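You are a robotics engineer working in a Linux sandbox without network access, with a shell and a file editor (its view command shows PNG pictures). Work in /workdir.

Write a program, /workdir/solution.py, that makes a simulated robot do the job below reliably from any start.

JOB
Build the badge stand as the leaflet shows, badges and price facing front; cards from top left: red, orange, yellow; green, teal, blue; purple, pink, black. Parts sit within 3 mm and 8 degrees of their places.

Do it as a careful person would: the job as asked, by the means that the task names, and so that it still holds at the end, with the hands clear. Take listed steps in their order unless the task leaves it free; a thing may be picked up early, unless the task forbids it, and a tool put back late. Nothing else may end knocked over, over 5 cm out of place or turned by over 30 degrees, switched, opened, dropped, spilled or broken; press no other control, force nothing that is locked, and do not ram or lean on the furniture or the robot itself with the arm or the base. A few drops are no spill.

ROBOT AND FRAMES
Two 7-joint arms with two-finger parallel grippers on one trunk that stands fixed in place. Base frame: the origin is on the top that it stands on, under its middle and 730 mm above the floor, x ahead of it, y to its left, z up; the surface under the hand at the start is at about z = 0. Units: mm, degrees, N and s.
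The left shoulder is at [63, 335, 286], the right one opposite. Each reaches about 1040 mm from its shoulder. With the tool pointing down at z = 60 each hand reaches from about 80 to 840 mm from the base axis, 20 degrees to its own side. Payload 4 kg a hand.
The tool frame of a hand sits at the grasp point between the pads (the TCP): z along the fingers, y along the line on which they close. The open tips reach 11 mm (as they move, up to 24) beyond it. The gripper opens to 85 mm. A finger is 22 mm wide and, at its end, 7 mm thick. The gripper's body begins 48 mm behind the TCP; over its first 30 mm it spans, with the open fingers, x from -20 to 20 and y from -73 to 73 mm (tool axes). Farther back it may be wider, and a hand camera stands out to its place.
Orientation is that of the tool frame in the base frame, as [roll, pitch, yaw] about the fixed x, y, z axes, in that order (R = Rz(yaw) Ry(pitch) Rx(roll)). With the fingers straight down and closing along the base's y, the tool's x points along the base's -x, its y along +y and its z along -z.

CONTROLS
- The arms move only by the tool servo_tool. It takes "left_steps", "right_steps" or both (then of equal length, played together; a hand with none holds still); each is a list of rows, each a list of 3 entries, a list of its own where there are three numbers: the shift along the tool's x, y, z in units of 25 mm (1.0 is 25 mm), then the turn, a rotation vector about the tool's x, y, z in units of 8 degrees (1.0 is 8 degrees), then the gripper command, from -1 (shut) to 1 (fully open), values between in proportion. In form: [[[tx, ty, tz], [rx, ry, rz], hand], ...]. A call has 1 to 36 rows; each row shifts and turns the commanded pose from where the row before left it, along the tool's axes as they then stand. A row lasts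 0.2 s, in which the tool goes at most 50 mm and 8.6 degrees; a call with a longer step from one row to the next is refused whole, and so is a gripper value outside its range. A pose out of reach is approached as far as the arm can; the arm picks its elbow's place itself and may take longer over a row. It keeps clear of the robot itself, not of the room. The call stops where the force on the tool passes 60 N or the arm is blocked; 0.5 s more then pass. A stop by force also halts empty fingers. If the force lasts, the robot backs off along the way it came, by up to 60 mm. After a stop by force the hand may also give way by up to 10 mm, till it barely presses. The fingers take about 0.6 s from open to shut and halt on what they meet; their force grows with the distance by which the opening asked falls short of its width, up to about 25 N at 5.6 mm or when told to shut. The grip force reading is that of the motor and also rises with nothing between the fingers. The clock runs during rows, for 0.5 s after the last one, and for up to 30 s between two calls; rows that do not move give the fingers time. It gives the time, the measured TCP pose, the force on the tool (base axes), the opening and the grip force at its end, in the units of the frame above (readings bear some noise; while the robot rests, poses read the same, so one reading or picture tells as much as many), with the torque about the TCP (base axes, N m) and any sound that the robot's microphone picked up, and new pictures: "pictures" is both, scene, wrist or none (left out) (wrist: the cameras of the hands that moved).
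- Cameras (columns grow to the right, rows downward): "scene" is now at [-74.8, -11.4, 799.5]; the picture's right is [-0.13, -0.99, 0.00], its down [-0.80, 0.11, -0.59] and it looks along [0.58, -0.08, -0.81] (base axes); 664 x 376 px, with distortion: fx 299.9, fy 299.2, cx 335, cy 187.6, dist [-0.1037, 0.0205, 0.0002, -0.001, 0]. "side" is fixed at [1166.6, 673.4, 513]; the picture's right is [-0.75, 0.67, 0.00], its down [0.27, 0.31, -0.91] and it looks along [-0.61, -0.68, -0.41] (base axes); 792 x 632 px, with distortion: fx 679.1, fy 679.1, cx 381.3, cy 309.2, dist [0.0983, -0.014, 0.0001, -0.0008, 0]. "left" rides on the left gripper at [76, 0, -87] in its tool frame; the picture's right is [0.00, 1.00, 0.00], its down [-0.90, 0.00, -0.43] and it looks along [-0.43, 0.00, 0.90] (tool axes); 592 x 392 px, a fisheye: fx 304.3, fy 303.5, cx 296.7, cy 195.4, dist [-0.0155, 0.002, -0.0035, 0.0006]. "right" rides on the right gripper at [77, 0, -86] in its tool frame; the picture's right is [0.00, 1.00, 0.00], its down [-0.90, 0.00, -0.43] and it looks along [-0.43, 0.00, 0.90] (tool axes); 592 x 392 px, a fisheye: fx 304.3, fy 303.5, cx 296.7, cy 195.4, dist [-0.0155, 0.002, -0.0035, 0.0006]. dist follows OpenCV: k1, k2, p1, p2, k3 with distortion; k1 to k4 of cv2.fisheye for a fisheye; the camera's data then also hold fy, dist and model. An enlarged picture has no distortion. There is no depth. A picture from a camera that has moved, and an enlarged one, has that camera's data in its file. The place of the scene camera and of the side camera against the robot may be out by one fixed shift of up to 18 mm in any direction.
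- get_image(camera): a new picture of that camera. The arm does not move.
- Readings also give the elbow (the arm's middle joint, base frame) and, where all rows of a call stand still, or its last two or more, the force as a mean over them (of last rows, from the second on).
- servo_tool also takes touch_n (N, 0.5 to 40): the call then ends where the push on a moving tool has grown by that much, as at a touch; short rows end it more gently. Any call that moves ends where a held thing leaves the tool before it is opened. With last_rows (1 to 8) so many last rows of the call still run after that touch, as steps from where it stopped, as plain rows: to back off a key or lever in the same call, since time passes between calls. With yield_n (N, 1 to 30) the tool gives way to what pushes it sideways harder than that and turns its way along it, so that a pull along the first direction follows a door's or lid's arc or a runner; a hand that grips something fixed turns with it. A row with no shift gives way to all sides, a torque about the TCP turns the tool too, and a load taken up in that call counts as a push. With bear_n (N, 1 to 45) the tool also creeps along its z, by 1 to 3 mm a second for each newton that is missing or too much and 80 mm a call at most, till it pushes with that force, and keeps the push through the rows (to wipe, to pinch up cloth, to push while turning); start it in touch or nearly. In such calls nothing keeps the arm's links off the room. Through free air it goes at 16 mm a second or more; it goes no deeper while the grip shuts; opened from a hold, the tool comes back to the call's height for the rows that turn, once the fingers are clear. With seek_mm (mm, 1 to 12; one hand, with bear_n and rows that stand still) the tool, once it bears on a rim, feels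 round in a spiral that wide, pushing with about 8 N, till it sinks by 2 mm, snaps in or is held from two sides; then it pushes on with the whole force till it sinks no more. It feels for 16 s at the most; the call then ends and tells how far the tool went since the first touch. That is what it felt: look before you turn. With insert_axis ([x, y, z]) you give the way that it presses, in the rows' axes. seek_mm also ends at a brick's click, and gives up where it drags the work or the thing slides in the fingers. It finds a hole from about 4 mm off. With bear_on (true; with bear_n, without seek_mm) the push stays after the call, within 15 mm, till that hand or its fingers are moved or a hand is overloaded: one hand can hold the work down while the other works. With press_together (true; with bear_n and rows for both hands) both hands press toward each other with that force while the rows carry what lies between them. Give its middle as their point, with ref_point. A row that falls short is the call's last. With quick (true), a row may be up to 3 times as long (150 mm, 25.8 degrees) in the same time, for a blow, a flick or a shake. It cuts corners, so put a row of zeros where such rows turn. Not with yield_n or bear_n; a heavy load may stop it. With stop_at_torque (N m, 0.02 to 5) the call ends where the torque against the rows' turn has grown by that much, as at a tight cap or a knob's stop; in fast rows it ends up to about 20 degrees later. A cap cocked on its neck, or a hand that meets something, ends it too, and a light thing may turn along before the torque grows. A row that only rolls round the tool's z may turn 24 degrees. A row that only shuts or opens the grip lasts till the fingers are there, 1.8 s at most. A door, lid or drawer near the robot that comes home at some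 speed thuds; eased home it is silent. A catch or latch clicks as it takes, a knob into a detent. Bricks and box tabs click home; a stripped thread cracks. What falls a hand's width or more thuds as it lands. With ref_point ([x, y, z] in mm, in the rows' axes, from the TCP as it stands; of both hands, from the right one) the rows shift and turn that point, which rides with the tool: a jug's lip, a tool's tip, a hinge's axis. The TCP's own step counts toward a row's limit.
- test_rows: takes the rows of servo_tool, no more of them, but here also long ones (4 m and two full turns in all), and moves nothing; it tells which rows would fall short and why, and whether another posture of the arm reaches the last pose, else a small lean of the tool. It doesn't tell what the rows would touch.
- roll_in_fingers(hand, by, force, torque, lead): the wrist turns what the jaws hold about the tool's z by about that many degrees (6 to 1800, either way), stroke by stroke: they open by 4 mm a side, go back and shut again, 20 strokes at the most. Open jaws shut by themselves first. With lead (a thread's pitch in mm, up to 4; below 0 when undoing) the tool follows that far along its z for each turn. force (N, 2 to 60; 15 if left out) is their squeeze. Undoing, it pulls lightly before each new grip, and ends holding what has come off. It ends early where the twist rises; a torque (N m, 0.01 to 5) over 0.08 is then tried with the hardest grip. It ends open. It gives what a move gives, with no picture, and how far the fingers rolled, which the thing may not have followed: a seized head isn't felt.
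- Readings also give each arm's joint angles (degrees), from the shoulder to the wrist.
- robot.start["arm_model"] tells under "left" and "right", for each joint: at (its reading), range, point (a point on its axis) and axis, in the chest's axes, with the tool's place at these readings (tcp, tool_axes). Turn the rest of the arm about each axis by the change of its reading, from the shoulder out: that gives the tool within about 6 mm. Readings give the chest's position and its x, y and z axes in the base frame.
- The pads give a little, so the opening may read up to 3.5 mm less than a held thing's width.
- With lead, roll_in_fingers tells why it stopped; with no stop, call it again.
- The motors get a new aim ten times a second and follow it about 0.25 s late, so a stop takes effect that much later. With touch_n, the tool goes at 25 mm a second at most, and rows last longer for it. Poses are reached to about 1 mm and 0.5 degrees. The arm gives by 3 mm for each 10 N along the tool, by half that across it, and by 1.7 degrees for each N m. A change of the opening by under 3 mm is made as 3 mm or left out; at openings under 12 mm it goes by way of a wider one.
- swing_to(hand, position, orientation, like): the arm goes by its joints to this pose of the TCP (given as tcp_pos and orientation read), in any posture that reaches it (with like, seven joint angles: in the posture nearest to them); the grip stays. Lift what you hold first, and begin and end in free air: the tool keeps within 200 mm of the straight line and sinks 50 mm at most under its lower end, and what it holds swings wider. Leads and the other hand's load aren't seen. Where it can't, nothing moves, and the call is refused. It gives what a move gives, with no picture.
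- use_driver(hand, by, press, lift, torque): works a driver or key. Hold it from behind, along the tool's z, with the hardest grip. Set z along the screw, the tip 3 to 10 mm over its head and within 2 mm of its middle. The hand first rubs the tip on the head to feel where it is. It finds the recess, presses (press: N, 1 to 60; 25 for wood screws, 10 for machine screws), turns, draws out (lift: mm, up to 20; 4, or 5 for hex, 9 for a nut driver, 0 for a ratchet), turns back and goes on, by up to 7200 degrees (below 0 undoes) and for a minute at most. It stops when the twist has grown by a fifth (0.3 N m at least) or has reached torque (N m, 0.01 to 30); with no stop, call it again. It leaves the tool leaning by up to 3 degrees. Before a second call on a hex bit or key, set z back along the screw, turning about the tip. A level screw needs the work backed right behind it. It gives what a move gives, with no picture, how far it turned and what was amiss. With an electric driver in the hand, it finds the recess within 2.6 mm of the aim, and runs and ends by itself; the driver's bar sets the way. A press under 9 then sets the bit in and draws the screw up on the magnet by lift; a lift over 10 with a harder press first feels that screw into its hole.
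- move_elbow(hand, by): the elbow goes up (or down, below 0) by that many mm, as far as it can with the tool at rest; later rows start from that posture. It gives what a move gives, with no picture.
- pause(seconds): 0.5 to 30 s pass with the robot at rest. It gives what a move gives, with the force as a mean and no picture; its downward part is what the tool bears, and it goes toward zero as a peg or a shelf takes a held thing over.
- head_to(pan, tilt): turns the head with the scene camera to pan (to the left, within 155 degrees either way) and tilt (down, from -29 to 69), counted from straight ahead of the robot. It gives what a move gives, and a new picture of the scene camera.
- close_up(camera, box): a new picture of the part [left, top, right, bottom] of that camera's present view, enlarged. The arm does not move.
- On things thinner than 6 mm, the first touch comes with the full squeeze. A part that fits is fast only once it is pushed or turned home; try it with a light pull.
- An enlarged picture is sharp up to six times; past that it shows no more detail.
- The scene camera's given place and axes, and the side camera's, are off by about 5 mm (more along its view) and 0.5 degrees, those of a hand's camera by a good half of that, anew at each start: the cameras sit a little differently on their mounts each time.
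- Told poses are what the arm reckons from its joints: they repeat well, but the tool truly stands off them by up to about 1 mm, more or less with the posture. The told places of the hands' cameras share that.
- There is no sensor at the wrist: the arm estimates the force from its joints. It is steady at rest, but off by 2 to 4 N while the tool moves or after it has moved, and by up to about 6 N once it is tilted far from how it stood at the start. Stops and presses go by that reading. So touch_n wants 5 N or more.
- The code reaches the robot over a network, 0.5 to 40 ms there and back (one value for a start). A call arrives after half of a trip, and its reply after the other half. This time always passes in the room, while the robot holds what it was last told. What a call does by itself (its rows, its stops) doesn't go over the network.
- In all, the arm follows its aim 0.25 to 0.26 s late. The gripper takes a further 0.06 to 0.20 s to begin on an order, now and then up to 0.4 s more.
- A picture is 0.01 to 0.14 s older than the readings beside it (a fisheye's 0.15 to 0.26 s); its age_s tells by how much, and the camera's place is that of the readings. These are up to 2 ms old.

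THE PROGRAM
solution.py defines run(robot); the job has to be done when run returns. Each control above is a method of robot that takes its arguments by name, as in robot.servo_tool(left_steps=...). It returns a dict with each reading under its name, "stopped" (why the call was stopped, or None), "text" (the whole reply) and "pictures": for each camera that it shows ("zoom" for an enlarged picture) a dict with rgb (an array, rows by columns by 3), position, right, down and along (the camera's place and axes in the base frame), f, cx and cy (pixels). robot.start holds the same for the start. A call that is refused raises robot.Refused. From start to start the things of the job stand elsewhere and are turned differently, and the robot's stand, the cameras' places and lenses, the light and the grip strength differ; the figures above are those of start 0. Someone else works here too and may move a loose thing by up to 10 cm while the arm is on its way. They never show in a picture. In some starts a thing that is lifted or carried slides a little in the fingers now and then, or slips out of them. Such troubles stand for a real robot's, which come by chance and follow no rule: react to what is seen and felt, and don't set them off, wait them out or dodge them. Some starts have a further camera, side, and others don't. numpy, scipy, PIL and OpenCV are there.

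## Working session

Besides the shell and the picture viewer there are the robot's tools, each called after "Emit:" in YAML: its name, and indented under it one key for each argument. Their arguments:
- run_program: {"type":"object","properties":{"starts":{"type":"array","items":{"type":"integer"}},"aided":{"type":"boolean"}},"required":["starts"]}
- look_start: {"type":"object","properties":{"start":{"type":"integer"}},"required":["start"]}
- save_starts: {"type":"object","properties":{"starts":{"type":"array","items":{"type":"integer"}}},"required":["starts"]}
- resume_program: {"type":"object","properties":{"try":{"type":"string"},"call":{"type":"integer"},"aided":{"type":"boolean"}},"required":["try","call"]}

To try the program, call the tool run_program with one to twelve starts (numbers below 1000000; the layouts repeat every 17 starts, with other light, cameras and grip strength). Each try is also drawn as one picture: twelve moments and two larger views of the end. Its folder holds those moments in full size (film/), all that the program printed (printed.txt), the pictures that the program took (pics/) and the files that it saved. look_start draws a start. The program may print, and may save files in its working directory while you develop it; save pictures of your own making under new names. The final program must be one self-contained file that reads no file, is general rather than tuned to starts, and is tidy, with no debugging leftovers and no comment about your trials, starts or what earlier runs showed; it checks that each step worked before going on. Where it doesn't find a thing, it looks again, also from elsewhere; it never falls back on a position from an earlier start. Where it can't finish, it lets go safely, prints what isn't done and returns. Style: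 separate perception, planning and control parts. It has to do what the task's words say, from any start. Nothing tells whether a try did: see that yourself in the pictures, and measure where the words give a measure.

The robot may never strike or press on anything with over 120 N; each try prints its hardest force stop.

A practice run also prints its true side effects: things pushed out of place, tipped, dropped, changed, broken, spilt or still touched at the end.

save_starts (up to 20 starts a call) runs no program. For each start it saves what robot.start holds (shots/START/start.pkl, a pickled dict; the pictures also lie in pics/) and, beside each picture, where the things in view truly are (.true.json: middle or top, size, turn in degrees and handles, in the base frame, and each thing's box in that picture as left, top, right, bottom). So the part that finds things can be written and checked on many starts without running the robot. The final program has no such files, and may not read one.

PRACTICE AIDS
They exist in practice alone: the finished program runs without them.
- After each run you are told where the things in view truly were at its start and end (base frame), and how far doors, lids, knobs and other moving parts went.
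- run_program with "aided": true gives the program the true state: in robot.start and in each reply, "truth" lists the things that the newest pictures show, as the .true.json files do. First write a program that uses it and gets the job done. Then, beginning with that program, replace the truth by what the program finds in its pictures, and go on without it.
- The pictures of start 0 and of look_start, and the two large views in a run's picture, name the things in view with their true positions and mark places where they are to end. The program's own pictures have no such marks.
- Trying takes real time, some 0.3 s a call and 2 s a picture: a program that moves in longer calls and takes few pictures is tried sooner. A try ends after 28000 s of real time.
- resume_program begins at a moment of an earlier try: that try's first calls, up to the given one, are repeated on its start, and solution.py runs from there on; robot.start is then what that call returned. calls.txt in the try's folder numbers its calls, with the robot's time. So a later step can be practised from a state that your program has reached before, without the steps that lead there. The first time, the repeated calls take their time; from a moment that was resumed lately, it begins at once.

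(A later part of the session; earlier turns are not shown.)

```bash
cd /workdir && cat src/g_job.py dev/trace.py dev/t_plan.py
```

```text
class Builder:
    """Builds the stand with both arms: one works while the other watches."""

    def __init__(self, robot):
        readings = dict(robot.start)
        self.arms = [Arm(robot, side, readings) for side in HANDS]
        self.scene = None
        self.seats = []

    def other(self, arm):
        return self.arms[arm is self.arms[0]]

    def picture(self, arm, points=None):
        return arm.picture([body for each in self.arms for body in each.bodies()], points)

    # ---- getting about ----

    def travel(self, arm, *goals, rest=3):
        """Takes the arm to the first of the goals that it has a clear way to, sending the other arm aside if need be."""
        other = self.other(arm)
        obstacles = self.scene.bodies(arm.load) if self.scene else []
        for goal in goals:
            path = route(arm, goal, obstacles, other.bodies())
            if path is None and other.load is None and route(arm, goal, obstacles, other.bodies(parked(other))) is not None:
                aside = route(other, parked(other), obstacles, arm.bodies())
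                if aside is not None:
                    other.move(aside, 0)
                    path = route(arm, goal, obstacles, other.bodies())
            if path is not None:
                stopped = arm.move(path, rest) if path else None
                if stopped or gap(arm.pose, goal)[0] > 8:
                    raise Trouble(f"the {arm.side} arm did not arrive: {stopped}")
                return goal
        raise Trouble(f"the {arm.side} arm finds no clear way")

    # ---- looking round ----

    def sweep(self, stations):
        pictures = []
        for arm in self.arms:
            for x, y, z, heading in stations:
                self.travel(arm, arm.kin.drawn_in(shift(x, arm.sign * y, z) @ tool_down(arm.sign * heading)))
                pictures.append(self.picture(arm))
            self.travel(arm, parked(arm), rest=0)
        return pictures

    def survey(self):
        """Finds the base, calibrates the hand cameras on it, and finds all the parts."""
        for arm in self.arms:
            arm.move([at_height(arm.aim, max(arm.aim[2, 3], 340))], 0)
            arm.swing(parked(arm))
        mounts = [arm.mount for arm in self.arms]
        pictures = self.sweep(SWEEPS[0])
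        base = find_base(pictures, mounts)
        if base is None:
            raise Trouble("the base is not to be seen")
        close = []
        for arm in self.arms:
            for heading, dip in ((-90, 70), (180, 85), (90, 80)):
                T = look_pose(base.pose[:3, 3], 290, arm.sign * heading, dip)
                if arm.kin.reaches(T):
                    self.travel(arm, T)
                    close.append(self.picture(arm, apply(base.pose, BASE.shape.corners * 1.15)))
            self.travel(arm, parked(arm), rest=0)
        calibrate(base, pictures + close, mounts)
        self.scene = Scene(base, pictures)
        self.seats = leaflet_steps(base)
        self.scene.search(pictures)
        self.read_prints()
        if self.scene.lacking():
            raise Trouble("not all parts are to be seen")
        self.scene.name_cards()

    def read_prints(self):
        """Looks at the faces of the cards and the slate."""
        for _ in range(6):
            unread = [part for part in self.scene.of(CARD, SLATE) if part.tint is None]
            if not unread:
                return
            first = unread[0]
            facing = -first.pose[:3, 1] * np.sign(-first.pose[0, 1])
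            near = [part for part in unread if abs(part.pose[:3, 1] @ facing) > 0.8
                    and gap(part.pose, first.pose)[0] < 300]
            points = np.vstack([part.corners() for part in near])
            target = (points.min(0) + points.max(0)) / 2
            heading = math.degrees(math.atan2(-facing[1], -facing[0]))
            arm = self.arms[int(target[1] < 0)]
            poses = viewpoints(arm, target, self.scene.bodies(), [], heading + vec(0, 20, -20), (55, 62), (300, 240))
            self.travel(arm, *poses)
            picture = self.picture(arm, points)
            for part in near:
                fit = Fit([picture], [part], {part: (1, 1, 0.5, 1, 0.2, 1)}, self.scene.bodies(), starts=8)
                self.scene.read_print(part, picture)

    # ---- one part ----

    def fit_in(self, seat):
        taken = [each.part for each in self.seats]
        parts = [part for part in self.scene.of(seat.kind)
                 if part not in taken and (seat.kind is not CARD or part.name == seat.name)]
        twin = next((each for each in self.seats if each.kind is seat.kind and each is not seat and not each.part), None)
        grip = choose_part(self.arms, parts, seat, twin, self.scene)
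        if grip is None:
            raise Trouble(f"no grip for the {seat.name}")
        worker, observer, part = grip.arm, self.other(grip.arm), grip.part
        part.pose = part.pose @ turn(Z, grip.pick_turn)
        seat.turn = grip.place_turn
        work = [grip.at(seat.goal(h)) for h in (LOW_HOVER, 70)] + [grip.at(raised(part.pose, 60))]
        posts = lookouts(observer, worker, work, seat, part, self.scene.bodies(part))[:6] + [parked(observer)]
        observer.opening = 85.0
        lookout = self.travel(observer, *posts)
        self.pick(grip)
        self.travel(worker, seat.goal(HIGH_HOVER) @ inv(worker.hold))
        if max(gap(observer.aim, lookout)) > 5:
            self.travel(observer, *posts)
        for _ in range(4):
            self.line_up(worker, seat)
            if self.press_home(worker, seat):
                break
            worker.move([raised(worker.aim, LOW_HOVER + 3 - seat.error(part, 0)[2])], 3, pace=4)
        else:
            raise Trouble(f"the {seat.name} does not go in")
        self.release(worker, grip.opening)
        self.measure(worker, seat, part, seat.kind.play)
        part.pose = part.pose @ turn(Z, -seat.turn)
        seat.part, seat.turn = part, 0

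    def pick(self, grip):
        arm, part = grip.arm, grip.part
        clear = part.kind.height - grip.tool[2, 3] + fingertip(grip.width) + 10
        arm.opening = grip.opening
        self.travel(arm, arm.kin.drawn_in(raised(grip.at(levelled(part.pose)), clear + (20 if part.kind.holder else 55))))
        picture = self.picture(arm, part.corners() if part.kind.holder else None)
        spread = (1.5, 1.5, 0.8, 1.5, 0.1, 1) if part.kind.holder else (2, 2, 0.8, 0.3, 0.2, 1)
        fit = Fit([picture], [part], {part: spread}, self.scene.bodies())
        if fit.support(part) < 0.3:
            raise Trouble(f"the {part.name} is not where it was")
        at = grip.at(levelled(part.pose))
        over = arm.kin.drawn_in(raised(at, clear), 4)
        if arm.move([over], 0, pace=15) or arm.move([raised(at, min(clear, LIFT)), at], 1, pace=5, touch_n=8):
            raise Trouble(f"the fingers met something at the {part.name}")
        arm.grip(0)
        if not grip.width - 3.5 < arm.read("gripper_width") < grip.width + 2 or arm.read("gripper_width") < 0.6:
            raise Trouble(f"the {part.name} is not between the fingers")
        hold = inv(arm.pose) @ levelled(part.pose)
        arm.load, arm.hold = part, squared(hold, inv(grip.tool))
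        if arm.move([raised(arm.aim, LIFT)], 0, pace=5):
            raise Trouble(f"the {part.name} does not come up")

    def measure(self, worker, seat, part, spread):
        """Measures the part against what carries it, with both hand cameras."""
        own, second = (self.picture(arm, seat.scope(part)) for arm in (worker, self.other(worker)))
        free = {part: spread, second.stance: STANCE_DOUBT, **{each: each.kind.play for each in seat.carriers()}}
        return Fit([own, second], [part, *seat.carriers()], free, self.scene.bodies(), starts=40)

    def line_up(self, arm, seat):
        """Brings the held part right over its seat."""
        part = arm.load
        for attempt in range(5):
            sure = 0.4 if attempt else 1.0
            spread = doubt_in_hand(arm.hold, sure * np.array(HOLD_DOUBT))
            self.measure(arm, seat, part, spread)
            arm.hold = inv(arm.pose) @ part.pose
            miss = apply(inv(seat.goal(0)) @ part.pose, seat.kind.foot) - seat.kind.foot
            if attempt and np.abs(miss[:, :2]).max() < 0.7 and np.ptp(miss[:, 2]) < 1.2:
                return
            arm.creep(seat.goal(LOW_HOVER) @ inv(arm.hold))

    def press_home(self, arm, seat):
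        """Lowers the part until it is home or meets something; tells whether it is home."""
        kind, part = seat.kind, arm.load
        start = seat.error(part, 0)[2]
        heights = np.arange(start - 1.5, -kind.depth - 3.5, -1.5)
        stopped = arm.follow([seat.goal(h) @ inv(arm.hold) for h in heights], 1, touch_n=6)
        return seat.error(part, 0)[2] < -4

    def release(self, arm, opening):
        arm.move([raised(arm.pose, 1.0)], 1)
        part, arm.load = arm.load, None
        arm.grip(opening)
        clear = part.corners()[:, 2].max() - arm.pose[2, 3] + fingertip(opening) + 12
        arm.move([raised(arm.aim, min(clear, LIFT)), arm.kin.drawn_in(raised(arm.aim, clear), 6)], 3, pace=10)


SWEEPS = (((520, 290, 250, -90), (640, 110, 250, -90), (690, 230, 250, 180), (530, 210, 250, 180)),)


def run(robot):
    builder = Builder(robot)
    try:
        builder.survey()
        for seat in builder.seats:
            builder.fit_in(seat)
    except Trouble as trouble:
        print(trouble)


import time as _time, pickle as _pickle, traceback as _tb
np.set_printoptions(suppress=True,precision=2,linewidth=250)
_log=open('trace.txt','w');_n=[0];_calls=[0];_b=[None]
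def _say(*a):
    print(f'[{_calls[0]} t={_b[0].arms[0].readings["t"]:.0f}]' if _b[0] else '',*a,file=_log,flush=True)
def _overlay(pic,fit):
    im=np.clip((pic.rgb[...,::-1]/255.)**.8*255,0,255).astype(np.uint8).copy()
    for p in fit.sets:
        if p.picture is not pic: continue
        for a,c,mt in zip(*pic_ends(p),p.match):
            m=(a+c)/2;a=m+(a-m)*.4;c=m+(c-m)*.4
            cv2.line(im,tuple(int(v) for v in a*16),tuple(int(v) for v in c*16),(255,0,255) if mt>.3 else (255,255,0),1,cv2.LINE_AA,4)
    return np.pad(im,((0,592-im.shape[0]),(0,0),(0,0)))
def pic_ends(p): return p.ends
_F=Fit.__init__
def _finit(self,pictures,bodies,free,others=(),starts=24):
    quiet=type(self) is not Fit or len(pictures)>3
    if not quiet:
        before={b:b.pose.copy() for b in free}
        st=dict(pics=[dict(data=p.data,stance=p.stance.pose.copy(),mount=p.mount.pose.copy(),screens=[(s.shape.boxes,s.pose) for s in p.screens]) for p in pictures],
                bodies=[(getattr(b,'kind',b).name,b.pose.copy(),free.get(b)) for b in bodies],stances=[free.get(p.stance) for p in pictures],
                others=[(getattr(b,'kind',b).name,b.pose.copy(),b.shape.boxes) for b in others if b not in bodies])
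    _F(self,pictures,bodies,free,others,starts)
    if quiet: return
    _n[0]+=1
    _pickle.dump(st,open(f'f{_n[0]:03d}.pkl','wb'))
    cv2.imwrite(f'f{_n[0]:03d}.jpg',np.hstack([_overlay(p,self) for p in pictures]),[1,88])
    _say(f'  fit{_n[0]}',' | '.join(f'{b.name[:6]} s={self.support(b):.2f}/{self.shown(b)} x={self.support(b,X):.2f}'+(f' d={untwist(inv(before[b])@b.pose)}' if b in before and i==0 else '') for i,b in enumerate(bodies)),
         *[f'st={untwist(inv(before[p.stance])@p.stance.pose)[:3]}' for p in pictures if p.stance in before])
Fit.__init__=_finit
_P=Picture.__init__
def _pinit(self,data,mount=None,screens=()):
    _P(self,data,mount,screens);self.data=data
    if _b[0]: _calls[0]+=1
Picture.__init__=_pinit
_C=Arm.call
def _call(self,action,**k):
    r=_C(self,action,**k);_calls[0]+=1
    if r or 'touch_n' in k or 'bear_n' in k: _say('  call',self.side,'stop:',r,'pos',self.pose[:3,3],'F',np.array(self.read('ft_force')),'w',self.read('gripper_width'))
    t=self.readings.get('text','')
    for l in t.splitlines():
        if any(w in l.lower() for w in('sound','heard','thud','click','short','microphone')): _say('  text:',l[:200])
    return r
Arm.call=_call
def _wrap(cls,name,post=None,pre=None):
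    f=getattr(cls,name)
    def w(self,*a,**k):
        if pre: pre(self,*a,**k)
        try: r=f(self,*a,**k)
        except Trouble as e:
            _say('TROUBLE in',name,type(e).__name__,e);raise
        if post: post(self,r,*a,**k)
        return r
    setattr(cls,name,w)
_wrap(Builder,'__init__',lambda s,r,*a:_b.__setitem__(0,s))
_wrap(Builder,'survey',lambda s,r:_say('SURVEY',[untwist(a.mount.pose) for a in s.arms],s.scene.base.pose[:3,3],' '.join(f'{p.name}({p.pose[0,3]:.0f},{p.pose[1,3]:.0f},{p.pose[2,3]:.0f},{yaw_of(p.pose):.0f}){"" if p.tint is None else p.tint}' for p in s.scene.parts)))
_wrap(Builder,'fit_in',pre=lambda s,seat:_say('SEAT',seat.name),post=lambda s,r,seat:_say('DONE',seat.name,seat.error(seat.part) if seat.part else None))
_wrap(Builder,'pick',pre=lambda s,g:_say(' pick',g.arm.side,g.part.pose[:3,3],'x',round(g.tool[0,3]),'lean',round(180-tilt_of(g.tool)),'open',g.opening),
      post=lambda s,r,g:_say('  held w',g.arm.read('gripper_width'),'f',g.arm.read('finger_force'),'J',np.array(g.arm.read('joint angles')).round(0)))
_wrap(Builder,'measure',lambda s,r,w,seat,part,*a,**k:_say('   err',seat.error(part,0),'doubt %.2f'%r.doubt(part,seat.kind.foot),'track',untwist(inv(w.aim)@w.pose)))
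_wrap(Builder,'press_home',lambda s,r,a,seat:_say('  pressed',r,seat.error(a.load,0) if a.load else None,'F',np.array(a.read('ft_force'))))
_wrap(Builder,'travel')
_run=run
def run(robot):
    t=_time.time()
    try: _run(robot)
    except Exception: _say(_tb.format_exc());print(_tb.format_exc()[-600:])
    _say('END real',round(_time.time()-t),'cpu',round(_time.process_time()))
import pickle,sys,time,json,numpy as np,glob
sys.path.insert(0,'dev');from viz import *
g=load(*'a_geom b_shape b2_parts c_fit c2_search c3_find d_kin e_plan f_control g_job'.split());globals().update(g)
np.set_printoptions(suppress=True,precision=1,linewidth=200)
# check the covariance carry
H=inv(shift(3,2,60)@tool_down(20,10));sp=vec(0,0,0,0,2,0);C=doubt_in_hand(H,sp);0 and print(np.sqrt(np.diag(C)),untwist(inv(H)@shift(z=12)@twist(sp)@shift(z=-12)@H),C[0,4],C[1,3])
class R: pass
def world(st):
    r=R();r.start=pickle.load(open(f'shots/{st}/start.pkl','rb'));b=Builder(r)
    things={}
    for f in glob.glob(f'shots/{st}/pics/*.true.json'):
        for t in json.load(open(f))['things']: things[(t['name'],tuple(t['centre']))]=t
    dx=[t for t in things.values() if 'cheek' in t['name']][0]['centre'][0]-725
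    S=Scene.__new__(Scene);S.base=Part(BASE,upright(569+dx,15,29,0));S.parts=[];S.fixtures=[Part(LEAFLET,upright(385+min(dx,0)*.7,-100,3,88)@turn(X,-29))]
    for t in things.values():
        n=t['name'];k=CHEEK if 'cheek' in n else RAIL if 'plain' in n else DRILLED if 'drill' in n else POST if 'dowel' in n else HEADER if 'header' in n else SLATE if 'slate' in n else CARD if 'card' in n else None
        if k is None: continue
        p=Part(k,upright(t['centre'][0]-3*(k is CARD),t['centre'][1],t['foot_top_z'][0],-90 if k is CHEEK else t['yaw']))
        if k is CARD:p.name=n.replace(' badge','')
        S.parts.append(p)
    for n,x,y in(('pink',563,320),('black',613,320),('red',563,220),('orange',663,220),('green',613,220),('teal',513,220),('purple',463,220),('yellow',463,320),('blue',513,320)):
        if not any(p.name==n+' card' for p in S.parts): p=Part(CARD,upright(x-3+dx,y,9,90));p.name=n+' card';S.parts.append(p)
    for p in S.parts:S.fixtures+=p.holders()
    b.scene=S;b.seats=leaflet_steps(S.base);return b
if __name__=='__main__':
  for st in map(int,sys.argv[1:]):
    b=world(st);S=b.scene;print('start',st,S.lacking())
    def put(a,T,w=85):
        a.aim=T;a.readings[a.side+'_tcp_pos']=T[:3,3];a.readings[a.side+'_orientation']=Rotation.from_matrix(T[:3,:3]).as_euler('xyz',degrees=True);a.readings[a.side+'_elbow']=a.kin.elbow(T);a.readings[a.side+'_gripper_width']=w
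    for a in b.arms:
        put(a,parked(a))
        def mv(path,rest=0,a=a,**k):
            if path: put(a,path[-1],a.width if a.load else a.opening);a.tops=max(T[2,3] for T in path)
        a.move=mv
    for seat in b.seats:
        t=time.time();taken=[e.part for e in b.seats]
        parts=[p for p in S.of(seat.kind) if p not in taken and (seat.kind is not CARD or p.name==seat.name)]
        twin=next((e for e in b.seats if e.kind is seat.kind and e is not seat and not e.part),None);gr=choose_part(b.arms,parts,seat,twin,S);t1=time.time()-t
        if gr is None: print(seat.name,'NO GRIP');seat.part=parts[0];parts[0].pose=seat.goal();continue
        w,o,part=gr.arm,b.other(gr.arm),gr.part;part.pose=part.pose@turn(Z,gr.pick_turn);seat.turn=gr.place_turn
        work=[gr.at(seat.goal(h)) for h in (LOW_HOVER,70)]+[gr.at(raised(part.pose,60))]
        posts=lookouts(o,w,work,seat,part,S.bodies(part))[:6]+[parked(o)];t2=time.time()-t;o.opening=85;msg=''
        try:
            lo=b.travel(o,*posts)
            w.opening=gr.opening;clear=part.kind.height-gr.tool[2,3]+fingertip(gr.width)+10
            b.travel(w,w.kin.drawn_in(raised(gr.at(levelled(part.pose)),clear+20)))
            put(w,raised(gr.at(levelled(part.pose)),LIFT),gr.width);w.load=part;w.hold=inv(gr.tool)
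            b.travel(w,gr.at(seat.goal(HIGH_HOVER)));msg=f'top {w.tops:.0f}'
            if lo is not None and max(gap(o.aim,lo))>5: msg+=' observer was sent aside';b.travel(o,lo)
        except Trouble as e: msg=str(e)
        w.load=None;put(w,w.kin.drawn_in(raised(gr.at(seat.goal()),clear)),gr.opening)
        P=gr.at(seat.goal());hd=lambda T:round(math.degrees(math.atan2(-T[1,0],-T[0,0])))
        print(f'{seat.name:12s}{w.side:6s}from{part.pose[:2,3]} x={gr.tool[0,3]:.0f} lean={180-tilt_of(gr.tool):.0f} open={gr.opening} hd={hd(P)} | look',None if lo is None else ((lo@CAMERA_MOUNT)[:3,3]-seat.goal()[:3,3],hd(lo),round(180-tilt_of(lo))),msg,f'{t1:.1f} {t2:.1f} {time.time()-t:.1f}')
        part.pose=seat.goal()@turn(Z,-seat.turn);seat.turn=0;seat.part=part
```

```bash
cd /workdir && ls runs runs/008_start0 | head -120; cut -c1-260 runs/008_start0/trace.txt | head -150
```

```text
runs:
002_start0
003_start0
004_start0
005_start0
006_start0
007_start13
007_start14
007_start15
007_start7
008_start0

runs/008_start0:
calls.txt
f001.jpg
f001.pkl
f002.jpg
f002.pkl
f003.jpg
f003.pkl
f004.jpg
f004.pkl
f005.jpg
f005.pkl
f006.jpg
f006.pkl
f007.jpg
f007.pkl
f008.jpg
f008.pkl
f009.jpg
f009.pkl
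f010.jpg
f010.pkl
f011.jpg
f011.pkl
f012.jpg
f012.pkl
f013.jpg
f013.pkl
f014.jpg
f014.pkl
f015.jpg
f015.pkl
f016.jpg
f016.pkl
f017.jpg
f017.pkl
f018.jpg
f018.pkl
f019.jpg
f019.pkl
f020.jpg
f020.pkl
f021.jpg
f021.pkl
f022.jpg
f022.pkl
f023.jpg
f023.pkl
f024.jpg
f024.pkl
f025.jpg
f025.pkl
f026.jpg
f026.pkl
f027.jpg
f027.pkl
f028.jpg
f028.pkl
f029.jpg
f029.pkl
f030.jpg
f030.pkl
f031.jpg
f031.pkl
f032.jpg
f032.pkl
f033.jpg
f033.pkl
f034.jpg
f034.pkl
f035.jpg
f035.pkl
f036.jpg
f036.pkl
f037.jpg
f037.pkl
f038.jpg
f038.pkl
f039.jpg
f039.pkl
f040.jpg
f040.pkl
f041.jpg
f041.pkl
f042.jpg
f042.pkl
f043.jpg
f043.pkl
f044.jpg
f044.pkl
f045.jpg
f045.pkl
f046.jpg
f046.pkl
f047.jpg
f047.pkl
f048.jpg
f048.pkl
f049.jpg
f049.pkl
f050.jpg
f050.pkl
f051.jpg
f051.pkl
f052.jpg
f052.pkl
f053.jpg
f053.pkl
[38 t=123]   fit1 card s=0.93/34 x=0.92 d=[-0.2   0.    0.05  0.53 -0.04 -0.46]
[38 t=123]   fit2 card s=0.79/37 x=0.84 d=[-0.62 -0.46 -0.06  0.98  0.04 -1.66]
[38 t=123]   fit3 card s=0.78/43 x=0.91 d=[-0.31  0.15  0.21  0.65 -0.05  0.89]
[38 t=123]   fit4 card s=0.80/41 x=0.82 d=[-0.67  0.24  0.06  0.48 -0.08  0.14]
[38 t=123]   fit5 card s=0.91/22 x=0.87 d=[-0.82 -0.01  0.01  0.36 -0.02  0.35]
[38 t=123]   fit6 card s=0.88/18 x=0.82 d=[-0.43 -0.29 -0.12  0.39 -0.01 -0.08]
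[38 t=123]   fit7 card s=0.86/32 x=0.82 d=[ 0.15  0.04 -0.05  0.29 -0.01 -0.26]
[38 t=123]   fit8 card s=0.90/30 x=0.89 d=[-0.61  0.5   0.06 -0.33 -0.03 -0.31]
[38 t=123]   fit9 card s=0.87/20 x=0.82 d=[-0.22 -0.32 -0.04  0.42 -0.   -0.26]
[38 t=123]   fit10 price  s=0.60/31 x=0.51 d=[ 0.52  0.47  0.08 -0.28  0.01 -0.45]
[40 t=126]   fit11 card s=0.83/42 x=0.92 d=[-0.49  0.7  -0.4   0.59 -0.02 -0.16]
[40 t=126] SURVEY [array([-1.27, -1.06,  0.33, -0.2 , -0.14, -0.24]), array([-4.24,  4.36,  6.88,  0.22,  0.04, -0.14])] [568.42  15.93  29.  ] header(575,-320,10,0) drilled rail(575,-211,9,0) plain rail(575,-155,10,0) plain rail(575,-266,9,0) cheek(724,-43,9,
[40 t=126] SEAT left cheek
[41 t=133]  pick right [724.22 -43.4    9.01] x -36 lean 15 open 21.0
[43 t=137]   fit12 cheek s=0.75/33 x=0.58 d=[-0.26  0.48 -0.22 -0.07 -0.01 -0.18]
[45 t=140]   call right stop: None pos [725.2  -7.5  97.2] F [-0.1 -0.6 -1.4] w 20.8
[47 t=143]   held w 6.0 f 24.1 J [  18.   69.  -13.   25.   -2.   80. -112.]
[50 t=148]   fit13 cheek s=0.80/147 x=0.78 d=[ 0.71  1.04  0.12 -0.03  0.28  0.18] | base s=0.84/127 x=0.79 st=[ 0.37  0.3  -0.67]
[50 t=148]    err [ 0.92  0.87 13.03 -0.02  0.08 -0.15] doubt 0.47 track [-0.3  -0.14  0.05  0.06  0.08  0.18]
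[53 t=150]   fit14 cheek s=0.79/147 x=0.77 d=[-0.4  -0.14 -0.3   0.05  0.06 -0.07] | base s=0.84/103 x=0.78 st=[ 0.4   0.14 -0.44]
[53 t=150]    err [-0.11  0.38  3.66  0.02  0.07 -0.21] doubt 0.42 track [ 0.22 -0.37  0.01  0.01 -0.05  0.09]
[54 t=152]   call right stop: TOUCH6 pos [522.8 -82.1 117. ] F [-1.9 -1.8 -2.6] w 6.0
[54 t=152]   pressed False [-0.1   0.58  0.26  0.02  0.07 -0.21] F [-1.9 -1.8 -2.6]
[57 t=153]   fit15 cheek s=0.80/147 x=0.79 d=[-0.    0.01 -0.03  0.01  0.01  0.1 ] | base s=0.84/114 x=0.80 st=[ 0.24  0.1  -0.51]
[57 t=153]    err [0.89 0.78 7.44 0.02 0.03 0.3 ] doubt 0.47 track [ 0.44  0.12 -0.22 -0.06  0.   -0.23]
[60 t=155]   fit16 cheek s=0.78/149 x=0.77 d=[ 0.01  0.18 -0.63  0.02  0.11 -0.03] | base s=0.86/103 x=0.82 st=[ 0.34 -0.07 -0.19]
[60 t=155]    err [-0.14  0.27  3.75  0.04  0.01  0.28] doubt 0.42 track [-0.13  0.03 -0.12 -0.03  0.04 -0.18]
[61 t=158]   call right stop: TOUCH12 pos [522.9 -83.2 106. ] F [-1.1 -0.9 -0.8] w 6.0
[61 t=158]   pressed True [  0.17  -0.29 -11.02   0.04   0.11  -0.12] F [-1.1 -0.9 -0.8]
[66 t=163]   fit17 cheek s=0.72/138 x=0.75 d=[ 0.22 -0.23 -0.25 -0.08 -0.07  0.02] | base s=0.78/82 x=0.81 st=[ 0.63  0.03 -0.15]
[66 t=163]    err [  0.17  -0.29 -10.49   0.06   0.    -0.14] doubt 0.49 track [-0.3   0.24  0.02  0.06 -0.   -0.  ]
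[66 t=163] DONE left cheek [ 0.17 -0.29  1.51  0.06  0.   -0.14]
[66 t=163] SEAT right cheek
[68 t=173]  pick left [723.82 126.6    9.35] x -40 lean 0 open 21.0
[70 t=180]   fit18 cheek s=0.75/70 x=0.65 d=[ 1.36 -0.13  0.1  -0.1  -0.01 -0.09]
[72 t=184]   call left stop: None pos [723.7 165.2  95.9] F [-0.1  1.1  2.8] w 20.8
[74 t=187]   held w 6.0 f 23.2 J [  6.  65. -29.  36.  26.  83.  67.]
[77 t=192]   fit19 cheek s=0.80/162 x=0.75 d=[ 0.37  0.78 -0.1   0.37 -0.14  0.06] | base s=0.86/130 x=0.82 st=[ 0.13 -0.58 -1.05]
[77 t=192]    err [ 0.35  1.33 10.85  0.44 -0.06 -0.08] doubt 0.44 track [ 0.15  0.08 -0.06  0.05 -0.    0.07]
[80 t=194]   fit20 cheek s=0.84/164 x=0.78 d=[ 0.19 -0.13  0.14 -0.13  0.08  0.07] | base s=0.83/102 x=0.84 st=[ 0.1  -0.58 -0.92]
[80 t=194]    err [ 0.43 -0.35  4.42 -0.2   0.07 -0.01] doubt 0.41 track [ 0.17  0.11 -0.3  -0.04  0.03  0.05]
[81 t=196]   call left stop: TOUCH7 pos [518.9 112.5 116. ] F [-2.3  0.7  3.3] w 6.0
[81 t=196]   pressed False [-0.16 -0.75  0.02 -0.2   0.07 -0.01] F [-2.3  0.7  3.3]
[84 t=198]   fit21 cheek s=0.84/163 x=0.79 d=[ 0.17 -0.15 -0.08 -0.23 -0.07  0.14] | base s=0.84/102 x=0.86 st=[-0.   -0.56 -0.82]
[84 t=198]    err [-0.35 -0.71  6.69 -0.42  0.03  0.14] doubt 0.45 track [-0.06 -0.06  0.17  0.    0.    0.  ]
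[87 t=199]   fit22 cheek s=0.84/164 x=0.80 d=[ 0.12 -0.21  0.1   0.03 -0.05 -0.09] | base s=0.83/101 x=0.86 st=[-0.08 -0.4  -0.99]
[87 t=199]    err [0.18 0.66 3.6  0.11 0.01 0.09] doubt 0.41 track [ 0.06 -0.38  0.18  0.05 -0.02 -0.09]
[90 t=201]   fit23 cheek s=0.84/164 x=0.79 d=[0.13 0.09 0.23 0.02 0.02 0.01] | base s=0.83/102 x=0.85 st=[-0.06 -0.44 -1.08]
[90 t=201]    err [0.27 0.59 4.31 0.13 0.05 0.12] doubt 0.41 track [ 0.12 -0.14 -0.    0.07 -0.01 -0.05]
[93 t=203]   fit24 cheek s=0.83/164 x=0.78 d=[ 0.06 -0.02 -0.19 -0.01 -0.03 -0.03] | base s=0.84/102 x=0.88 st=[-0.15 -0.36 -1.13]
[93 t=203]    err [-0.58  0.67  3.92  0.12  0.04  0.13] doubt 0.42 track [-0.27 -0.24 -0.15  0.08 -0.03 -0.07]
[96 t=204]   fit25 cheek s=0.84/163 x=0.78 d=[ 0.1   0.    0.1  -0.    0.   -0.02] | base s=0.84/101 x=0.87 st=[-0.21 -0.37 -0.91]
[96 t=204]    err [-0.06  0.6   4.25  0.12  0.06  0.13] doubt 0.45 track [-0.01 -0.18 -0.15  0.07 -0.03 -0.08]
[98 t=208]   call left stop: TOUCH6 pos [518.5 112.9 115.6] F [-1.7  0.8  2.1] w 6.0
[98 t=208]   pressed False [-0.3  -0.05 -0.38  0.12 -0.04 -0.37] F [-1.7  0.8  2.1]
[101 t=209]   fit26 cheek s=0.78/164 x=0.77 d=[-0.16 -0.68  0.12 -0.58 -0.09  0.5 ] | base s=0.83/102 x=0.86 st=[-0.11 -0.41 -0.37]
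[101 t=209]    err [-0.19 -1.03  7.16 -0.46 -0.03  0.09] doubt 0.46 track [ 0.42  0.12 -0.07  0.   -0.06  0.  ]
[104 t=211]   fit27 cheek s=0.81/164 x=0.81 d=[-0.14  0.43 -0.08  0.22  0.19 -0.21] | base s=0.84/101 x=0.87 st=[-0.16 -0.25 -1.09]
[104 t=211]    err [ 0.36  0.14  4.51  0.26  0.08 -0.12] doubt 0.44 track [-0.02  0.24 -0.27  0.02  0.08 -0.06]
[105 t=213]   call left stop: TOUCH7 pos [518.4 112.8 115.8] F [-0.6 -0.2  1.8] w 6.0
[105 t=213]   pressed False [-0.79 -0.51 -0.16 -0.24  0.19 -0.12] F [-0.6 -0.2  1.8]
[108 t=214]   fit28 cheek s=0.84/163 x=0.80 d=[-0.09  0.16  0.23  0.08 -0.26 -0.03] | base s=0.83/102 x=0.87 st=[ 0.05 -0.35 -0.89]
[108 t=214]    err [ 0.33 -0.74  6.65 -0.17 -0.06 -0.14] doubt 0.47 track [0.66 0.23 0.28 0.   0.   0.  ]
[111 t=216]   fit29 cheek s=0.83/163 x=0.79 d=[ 0.19  0.05 -0.01  0.14  0.09 -0.13] | base s=0.84/102 x=0.87 st=[-0.22 -0.39 -1.  ]
[111 t=216]    err [ 0.44  0.65  4.17  0.48 -0.05  0.21] doubt 0.45 track [ 0.14  0.06  0.11  0.2   0.1  -0.22]
[114 t=218]   fit30 cheek s=0.84/163 x=0.80 d=[-0.06 -0.09  0.08  0.06 -0.01 -0.09] | base s=0.84/101 x=0.87 st=[-0.07 -0.32 -1.37]
[114 t=218]    err [0.18 0.21 3.68 0.05 0.04 0.15] doubt 0.43 track [ 0.04  0.01  0.1  -0.01 -0.03 -0.13]
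[115 t=221]   call left stop: TOUCH13 pos [519.  113.2 104.9] F [-1.8  0.1  2.4] w 6.0
[115 t=221]   pressed True [ -0.01   0.51 -10.82   0.05   0.04   0.15] F [-1.8  0.1  2.4]
[120 t=226]   fit31 cheek s=0.82/174 x=0.78 d=[-0.07  0.07 -0.9  -0.24  0.01  0.03] | base s=0.78/87 x=0.86 st=[-0.01 -0.21 -1.11]
[120 t=226]    err [ -0.15   0.08 -10.96  -0.2    0.05   0.16] doubt 0.47 track [ 0.06  0.24 -0.2   0.    0.    0.  ]
[120 t=226] DONE right cheek [-0.15  0.08  1.04 -0.2   0.05  0.16]
[120 t=226] SEAT low rail
[121 t=232]  pick right [ 574.84 -155.16    9.52] x 0 lean 0 open 37.0
[123 t=238]   fit32 plain  s=0.80/103 x=0.59 d=[-0.46  0.36  0.05  0.04  0.06  0.04]
[125 t=242]   call right stop: None pos [ 576.  -155.3   38.3] F [ 0.2  0.2 -0.6] w 36.8
[127 t=245]   held w 22.0 f 24.9 J [  6.  49. -22.  84.  21.  51. -34.]
[130 t=250]   fit33 plain  s=0.83/200 x=0.76 d=[-0.92 -0.23 -0.62  0.26 -0.23 -0.  ] | cheek s=0.77/34 x=0.77 | cheek s=0.73/109 x=0.79 st=[ 0.89  0.63 -0.37]
[130 t=250]    err [-0.92 -0.69 11.93  0.46  0.04 -0.06] doubt 0.47 track [-0.04  0.04 -0.41 -0.12 -0.08 -0.07]
[133 t=252]   fit34 plain  s=0.81/200 x=0.74 d=[-0.14  0.13  0.07  0.04  0.    0.02] | cheek s=0.80/31 x=0.78 | cheek s=0.74/107 x=0.78 st=[ 0.89  0.41 -0.27]
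[133 t=252]    err [-0.28  0.29  4.4   0.01  0.18 -0.05] doubt 0.46 track [-0.06  0.1  -0.08  0.02  0.08  0.03]
[134 t=255]   call right stop: None pos [606.2  14.9  70.9] F [ 0.5 -0.8 -0.5] w 22.0
[134 t=255]   pressed True [ -0.18  -0.06 -11.01   0.11  -0.02   0.04] F [ 0.5 -0.8 -0.5]
[139 t=259]   fit35 plain  s=0.84/256 x=0.74 d=[ 0.31  0.34 -0.19  0.1  -0.04  0.1 ] | cheek s=0.73/34 x=0.77 | cheek s=0.73/105 x=0.81 st=[ 0.92  0.63 -0.12]
[139 t=259]    err [ -0.17  -0.23 -10.77   0.2   -0.09   0.  ] doubt 0.41 track [ 0.24  0.    0.18  0.   -0.   -0.  ]
[139 t=259] DONE low rail [ 0.17  0.23 -0.77 -0.2   0.09  0.  ]
[139 t=259] SEAT middle rail
[140 t=262]  pick right [ 575.11 -265.82    9.04] x 0 lean 0 open 37.0
[142 t=267]   fit36 plain  s=0.79/142 x=0.48 d=[-0.29  0.21  0.86  0.02  0.08 -0.01]
[144 t=270]   call right stop: None pos [ 575.4 -265.7   38.5] F [-0.7 -1.3 -0.8] w 37.2
[146 t=274]   held w 22.0 f 24.8 J [ -6.  46. -22.  89.  21.  49. -24.]
[149 t=279]   fit37 plain  s=0.85/197 x=0.78 d=[ 1.31  0.44 -1.11 -0.14  0.27  0.02] | cheek s=0.70/91 x=0.80 | cheek s=0.79/61 x=0.85 st=[ 0.83  0.41 -0.35]
[149 t=279]    err [-0.07 -0.02 10.79 -0.14  0.18  0.4 ] doubt 0.43 track [ 0.13  0.11  0.03  0.    0.05 -0.09]
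[152 t=281]   fit38 plain  s=0.85/202 x=0.77 d=[-0.01  0.18  0.06 -0.02 -0.05  0.06] | cheek s=0.73/83 x=0.81 | cheek s=0.77/58 x=0.81 st=[ 0.87  0.27 -0.44]
[152 t=281]    err [-0.14 -0.07  4.29 -0.16 -0.08  0.08] doubt 0.41 track [ 0.03 -0.09 -0.06  0.09 -0.01 -0.  ]
[153 t=284]   call right stop: None pos [560.4  14.6 101.7] F [-2.3 -0.3  1.2] w 22.0
[153 t=284]   pressed True [  0.02  -0.02 -10.61  -0.06  -0.08   0.08] F [-2.3 -0.3  1.2]
[158 t=288]   fit39 plain  s=0.81/266 x=0.80 d=[ 0.13 -0.1  -1.26  0.03  0.    0.07] | cheek s=0.71/88 x=0.81 | cheek s=0.73/74 x=0.77 st=[ 0.92  0.52 -0.63]
[158 t=288]    err [ -0.28  -0.3  -11.    -0.04   0.01   0.07] doubt 0.40 track [ 0.06 -0.12 -0.38  0.   -0.    0.  ]
[158 t=288] DONE middle rail [-0.28 -0.3  -1.   -0.04  0.01  0.07]
[158 t=288] SEAT top rail
[158 t=288]  pick right [ 574.72 -210.69    8.61] x 0 lean 0 open 37.0
[160 t=294]   fit40 drille s=0.84/152 x=0.75 d=[-0.04  0.44  0.12  0.01  0.06 -0.07]
[162 t=297]   call right stop: None pos [ 575.  -210.7   37. ] F [-1.7 -1.6 -1.9] w 37.2
[164 t=300]   held w 22.0 f 24.6 J [  0.  48. -22.  87.  21.  50. -29.]
[167 t=305]   fit41 drille s=0.68/196 x=0.66 d=[ 0.47  0.3   0.25  0.34  0.55 -0.03] | cheek s=0.76/49 x=0.79 | cheek s=0.75/42 x=0.78 st=[ 0.87  0.29 -1.22]
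[167 t=305]    err [-0.13  0.17 12.24  0.34  0.34 -0.03] doubt 0.52 track [ 0.4  -0.11  0.06  0.   -0.1   0.01]
[170 t=307]   fit42 drille s=0.69/196 x=0.64 d=[-0.02  0.12 -0.    0.08 -0.07 -0.05] | cheek s=0.73/45 x=0.78 | cheek s=0.76/40 x=0.77 st=[ 0.95  0.31 -1.11]
[170 t=307]    err [-0.01 -0.12  3.92  0.31 -0.16  0.03] doubt 0.49 track [-0.04 -0.18  0.03 -0.14 -0.03 -0.04]
[171 t=310]   call right stop: None pos [514.4  16.  130.2] F [-1.1 -1.1  0. ] w 22.0
[171 t=310]   pressed True [  0.4   -0.72 -11.38  -0.09   0.14  -0.08] F [-1.1 -1.1  0. ]
[176 t=314]   fit43 drille s=0.70/282 x=0.73 d=[ 0.12 -0.1  -0.57  0.19 -0.05  0.1 ] | cheek s=0.72/58 x=0.77 | cheek s=0.74/65 x=0.74 st=[ 0.85  0.27 -1.41]
[176 t=314]    err [  0.26  -0.59 -11.2    0.1    0.13   0.02] doubt 0.39 track [-0.3  -0.3   0.28 -0.   -0.   -0.  ]
[176 t=314] DONE top rail [ 0.26 -0.59 -1.2   0.1   0.13  0.02]
[176 t=314] SEAT red card
[177 t=319]  pick left [558.2  219.84   9.15] x 0 lean 0 open 16.5
[180 t=328]   fit44 red ca s=0.81/39 x=0.84 d=[ 0.4  -0.34  0.11  1.47 -0.01 -0.51]
[182 t=331]   call left stop: None pos [558.2 220.4  91.1] F [-0.6 -3.   2.4] w 16.8
[184 t=334]   held w 1.6 f 18.3 J [ -4.  42. -26.  89.  21.  55.  60.]
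[187 t=338]   fit45 red ca s=0.83/58 x=0.82 d=[ 0.27  0.28 -0.12 -0.04  0.19 -0.05] | drille s=0.71/226 x=0.70 st=[ 0.17 -0.74 -1.12]
[187 t=338]    err [ 0.79  0.15 11.96 -0.3   0.29  0.09] doubt 0.58 track [ 0.22  0.35  0.26  0.   -0.02 -0.04]
[190 t=340]   fit46 red ca s=0.88/58 x=0.88 d=[ 0.12 -0.19  0.06 -0.06 -0.1   0.01] | drille s=0.73/220 x=0.68 st=[ 0.18 -0.8  -1.  ]
[190 t=340]    err [ 0.01  0.49  4.17 -0.2  -0.25  0.06] doubt 0.50 track [ 0.16  0.26  0.02 -0.06 -0.13 -0.06]
[191 t=343]   call left stop: None pos [515.4 -46.8 195.1] F [0.  1.2 7.9] w 1.6
[191 t=343]   pressed True [ -0.6   -0.86 -10.52  -0.2   -0.15   0.06] F [0.  1.2 7.9]
[196 t=347]   fit47 red ca s=0.73/70 x=0.78 d=[ 0.12  1.4  -0.28  5.46  0.08  0.05] | drille s=0.66/226 x=0.64 st=[ 0.17 -0.75 -1.15]
[196 t=347]    err [ -0.11   0.21 -10.76   4.98  -0.17   0.05] doubt 0.52 track [ 0.18  0.   -0.18 -0.06 -0.06 -0.  ]
[196 t=347] DONE red card [-0.11  0.21  0.24  4.98 -0.17  0.05]
[196 t=347] SEAT orange card
[196 t=347]  pick left [658.98 219.97   9.54] x 0 lean 0 open 16.5
[198 t=352]   fit48 orange s=0.79/40 x=0.80 d=[0.16 0.38 0.05 1.53 0.01 0.09]
[200 t=355]   call left stop: None pos [658.3 219.8  91.2] F [-2.6  0.3  1.7] w 16.8
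[202 t=358]   held w 1.6 f 18.6 J [ -2.  53. -27.  64.  23.  68.  65.]
[205 t=362]   fit49 orange s=0.85/57 x=0.86 d=[-0.06  0.34 -0.16 -0.08  0.09 -0.03] | drille s=0.68/188 x=0.81 st=[ 0.23 -0.74 -0.6 ]
[205 t=362]    err [-0.07  0.01 10.97  0.23  0.2   0.12] doubt 0.64 track [-0.02  0.02  0.43  0.11  0.1  -0.01]
[208 t=364]   fit50 orange s=0.83/57 x=0.82 d=[-0.02  0.03 -0.75 -0.02  0.08 -0.01] | drille s=0.64/176 x=0.77 st=[ 0.26 -0.23 -0.32]
[208 t=364]    err [-0.22  0.32  2.67  0.42  0.35  0.05] doubt 0.57 track [-0.26 -0.23  0.08 -0.14  0.12 -0.07]
[209 t=367]   call left stop: None pos [514.7  15.5 194.8] F [-2.6  0.5  6.8] w 1.6
[209 t=367]   pressed True [ -0.22  -0.41 -12.04  -0.18  -0.05   0.05] F [-2.6  0.5  6.8]
[214 t=371]   fit51 orange s=0.78/64 x=0.82 d=[-0.17  1.19 -0.34  5.94 -0.07  0.01] | drille s=0.67/207 x=0.78 st=[ 0.26 -0.77 -0.78]
[214 t=371]    err [  0.37   0.79 -11.01   6.88  -0.16   0.02] doubt 0.61 track [-0.3  -0.    0.18  0.   -0.   -0.  ]
[214 t=371] DONE orange card [ 0.37  0.79 -0.01  6.88 -0.16  0.02]
[214 t=371] SEAT yellow card
[216 t=381]  pick left [459.79 319.89   9.48] x 0 lean 0 open 16.5
[218 t=388]   fit52 yellow s=0.84/34 x=0.88 d=[ 0.25  1.14 -0.23  2.51  0.01 -0.11]
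[220 t=391]   call left stop: None pos [459.3 320.1  91.4] F [0.4 0.7 3.6] w 16.8
[222 t=394]   held w 1.6 f 18.1 J [-10.  28. -16. 111.  12.  42.  78.]
[225 t=399]   fit53 yellow s=0.86/57 x=0.85 d=[ 0.25  0.4  -0.22 -0.14 -0.11 -0.02] | drille s=0.71/127 x=0.90 st=[ 0.   -1.09 -0.88]
[225 t=399]    err [ 0.22  0.12 11.87  0.02 -0.32  0.18] doubt 0.64 track [ 0.36 -0.09 -0.28  0.04 -0.1  -0.02]
[228 t=401]   fit54 yellow s=0.85/61 x=0.85 d=[-0.05 -0.28 -0.01 -0.05  0.03  0.02] | drille s=0.73/114 x=0.88 st=[-0.11 -0.76 -0.66]
```

```bash
cd /workdir && ls runs/008_start0 | grep -v '^f0'; ls runs/008_start0/film; ls start0/pics pics | head -60; cat dev/viz.py dev/mont.py
```

```text
calls.txt
film
film.png
pics
printed.txt
solution.py
trace.txt
00_0s.png
01_23s.png
02_43s.png
03_63s.png
04_88s.png
05_140s.png
06_167s.png
07_203s.png
08_245s.png
09_294s.png
10_344s.png
11_408s.png
pics:

start0/pics:
000_left.json
000_left.png
000_right.json
000_right.png
000_scene.json
000_scene.png
000_side.json
000_side.png
import cv2,numpy as np,sys
sys.path.insert(0,'/workdir/dev');from mont import mont
def load(*names):
    g={}
    exec(''.join(open(f'/workdir/src/{n}.py').read() for n in names),g);return g
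def overlay(g,pic,bodies,others=(),label='',up=1):
    im=np.clip(pic.rgb[...,::-1],0,255).astype(np.uint8).copy()
    if up>1: im=cv2.resize(im,None,fx=up,fy=up,interpolation=cv2.INTER_CUBIC)
    for b in bodies:
        p=g['Probes'](pic,b,list(bodies)+list(others))
        for a,c in zip(*p.ends):
            m=(a+c)/2;a=m+(a-m)*.5;c=m+(c-m)*.5
            cv2.line(im,tuple(int(v) for v in ((a+.5)*up-.5)*16),tuple(int(v) for v in ((c+.5)*up-.5)*16),(255,0,255),1,cv2.LINE_AA,4)
    cv2.putText(im,label,(5,22),0,.7,(0,255,255),2)
    return im
import sys,cv2,numpy as np
def mont(files,cols,out='/tmp/m.png',gamma=0.7,scale=1.0):
    ims=[cv2.imread(f) if isinstance(f,str) else f for f in files]
    h=max(i.shape[0] for i in ims);w=max(i.shape[1] for i in ims)
    ims=[np.pad(i,((0,h-i.shape[0]),(0,w-i.shape[1]),(0,0))) for i in ims]
    while len(ims)%cols: ims.append(np.zeros_like(ims[0]))
    m=np.vstack([np.hstack(ims[i:i+cols]) for i in range(0,len(ims),cols)])
    m=((m/255.)**gamma*255).astype(np.uint8)
    if scale!=1: m=cv2.resize(m,None,fx=scale,fy=scale,interpolation=cv2.INTER_AREA)
    cv2.imwrite(out,m)
if __name__=='__main__': mont(sys.argv[2:],int(sys.argv[1]))
```

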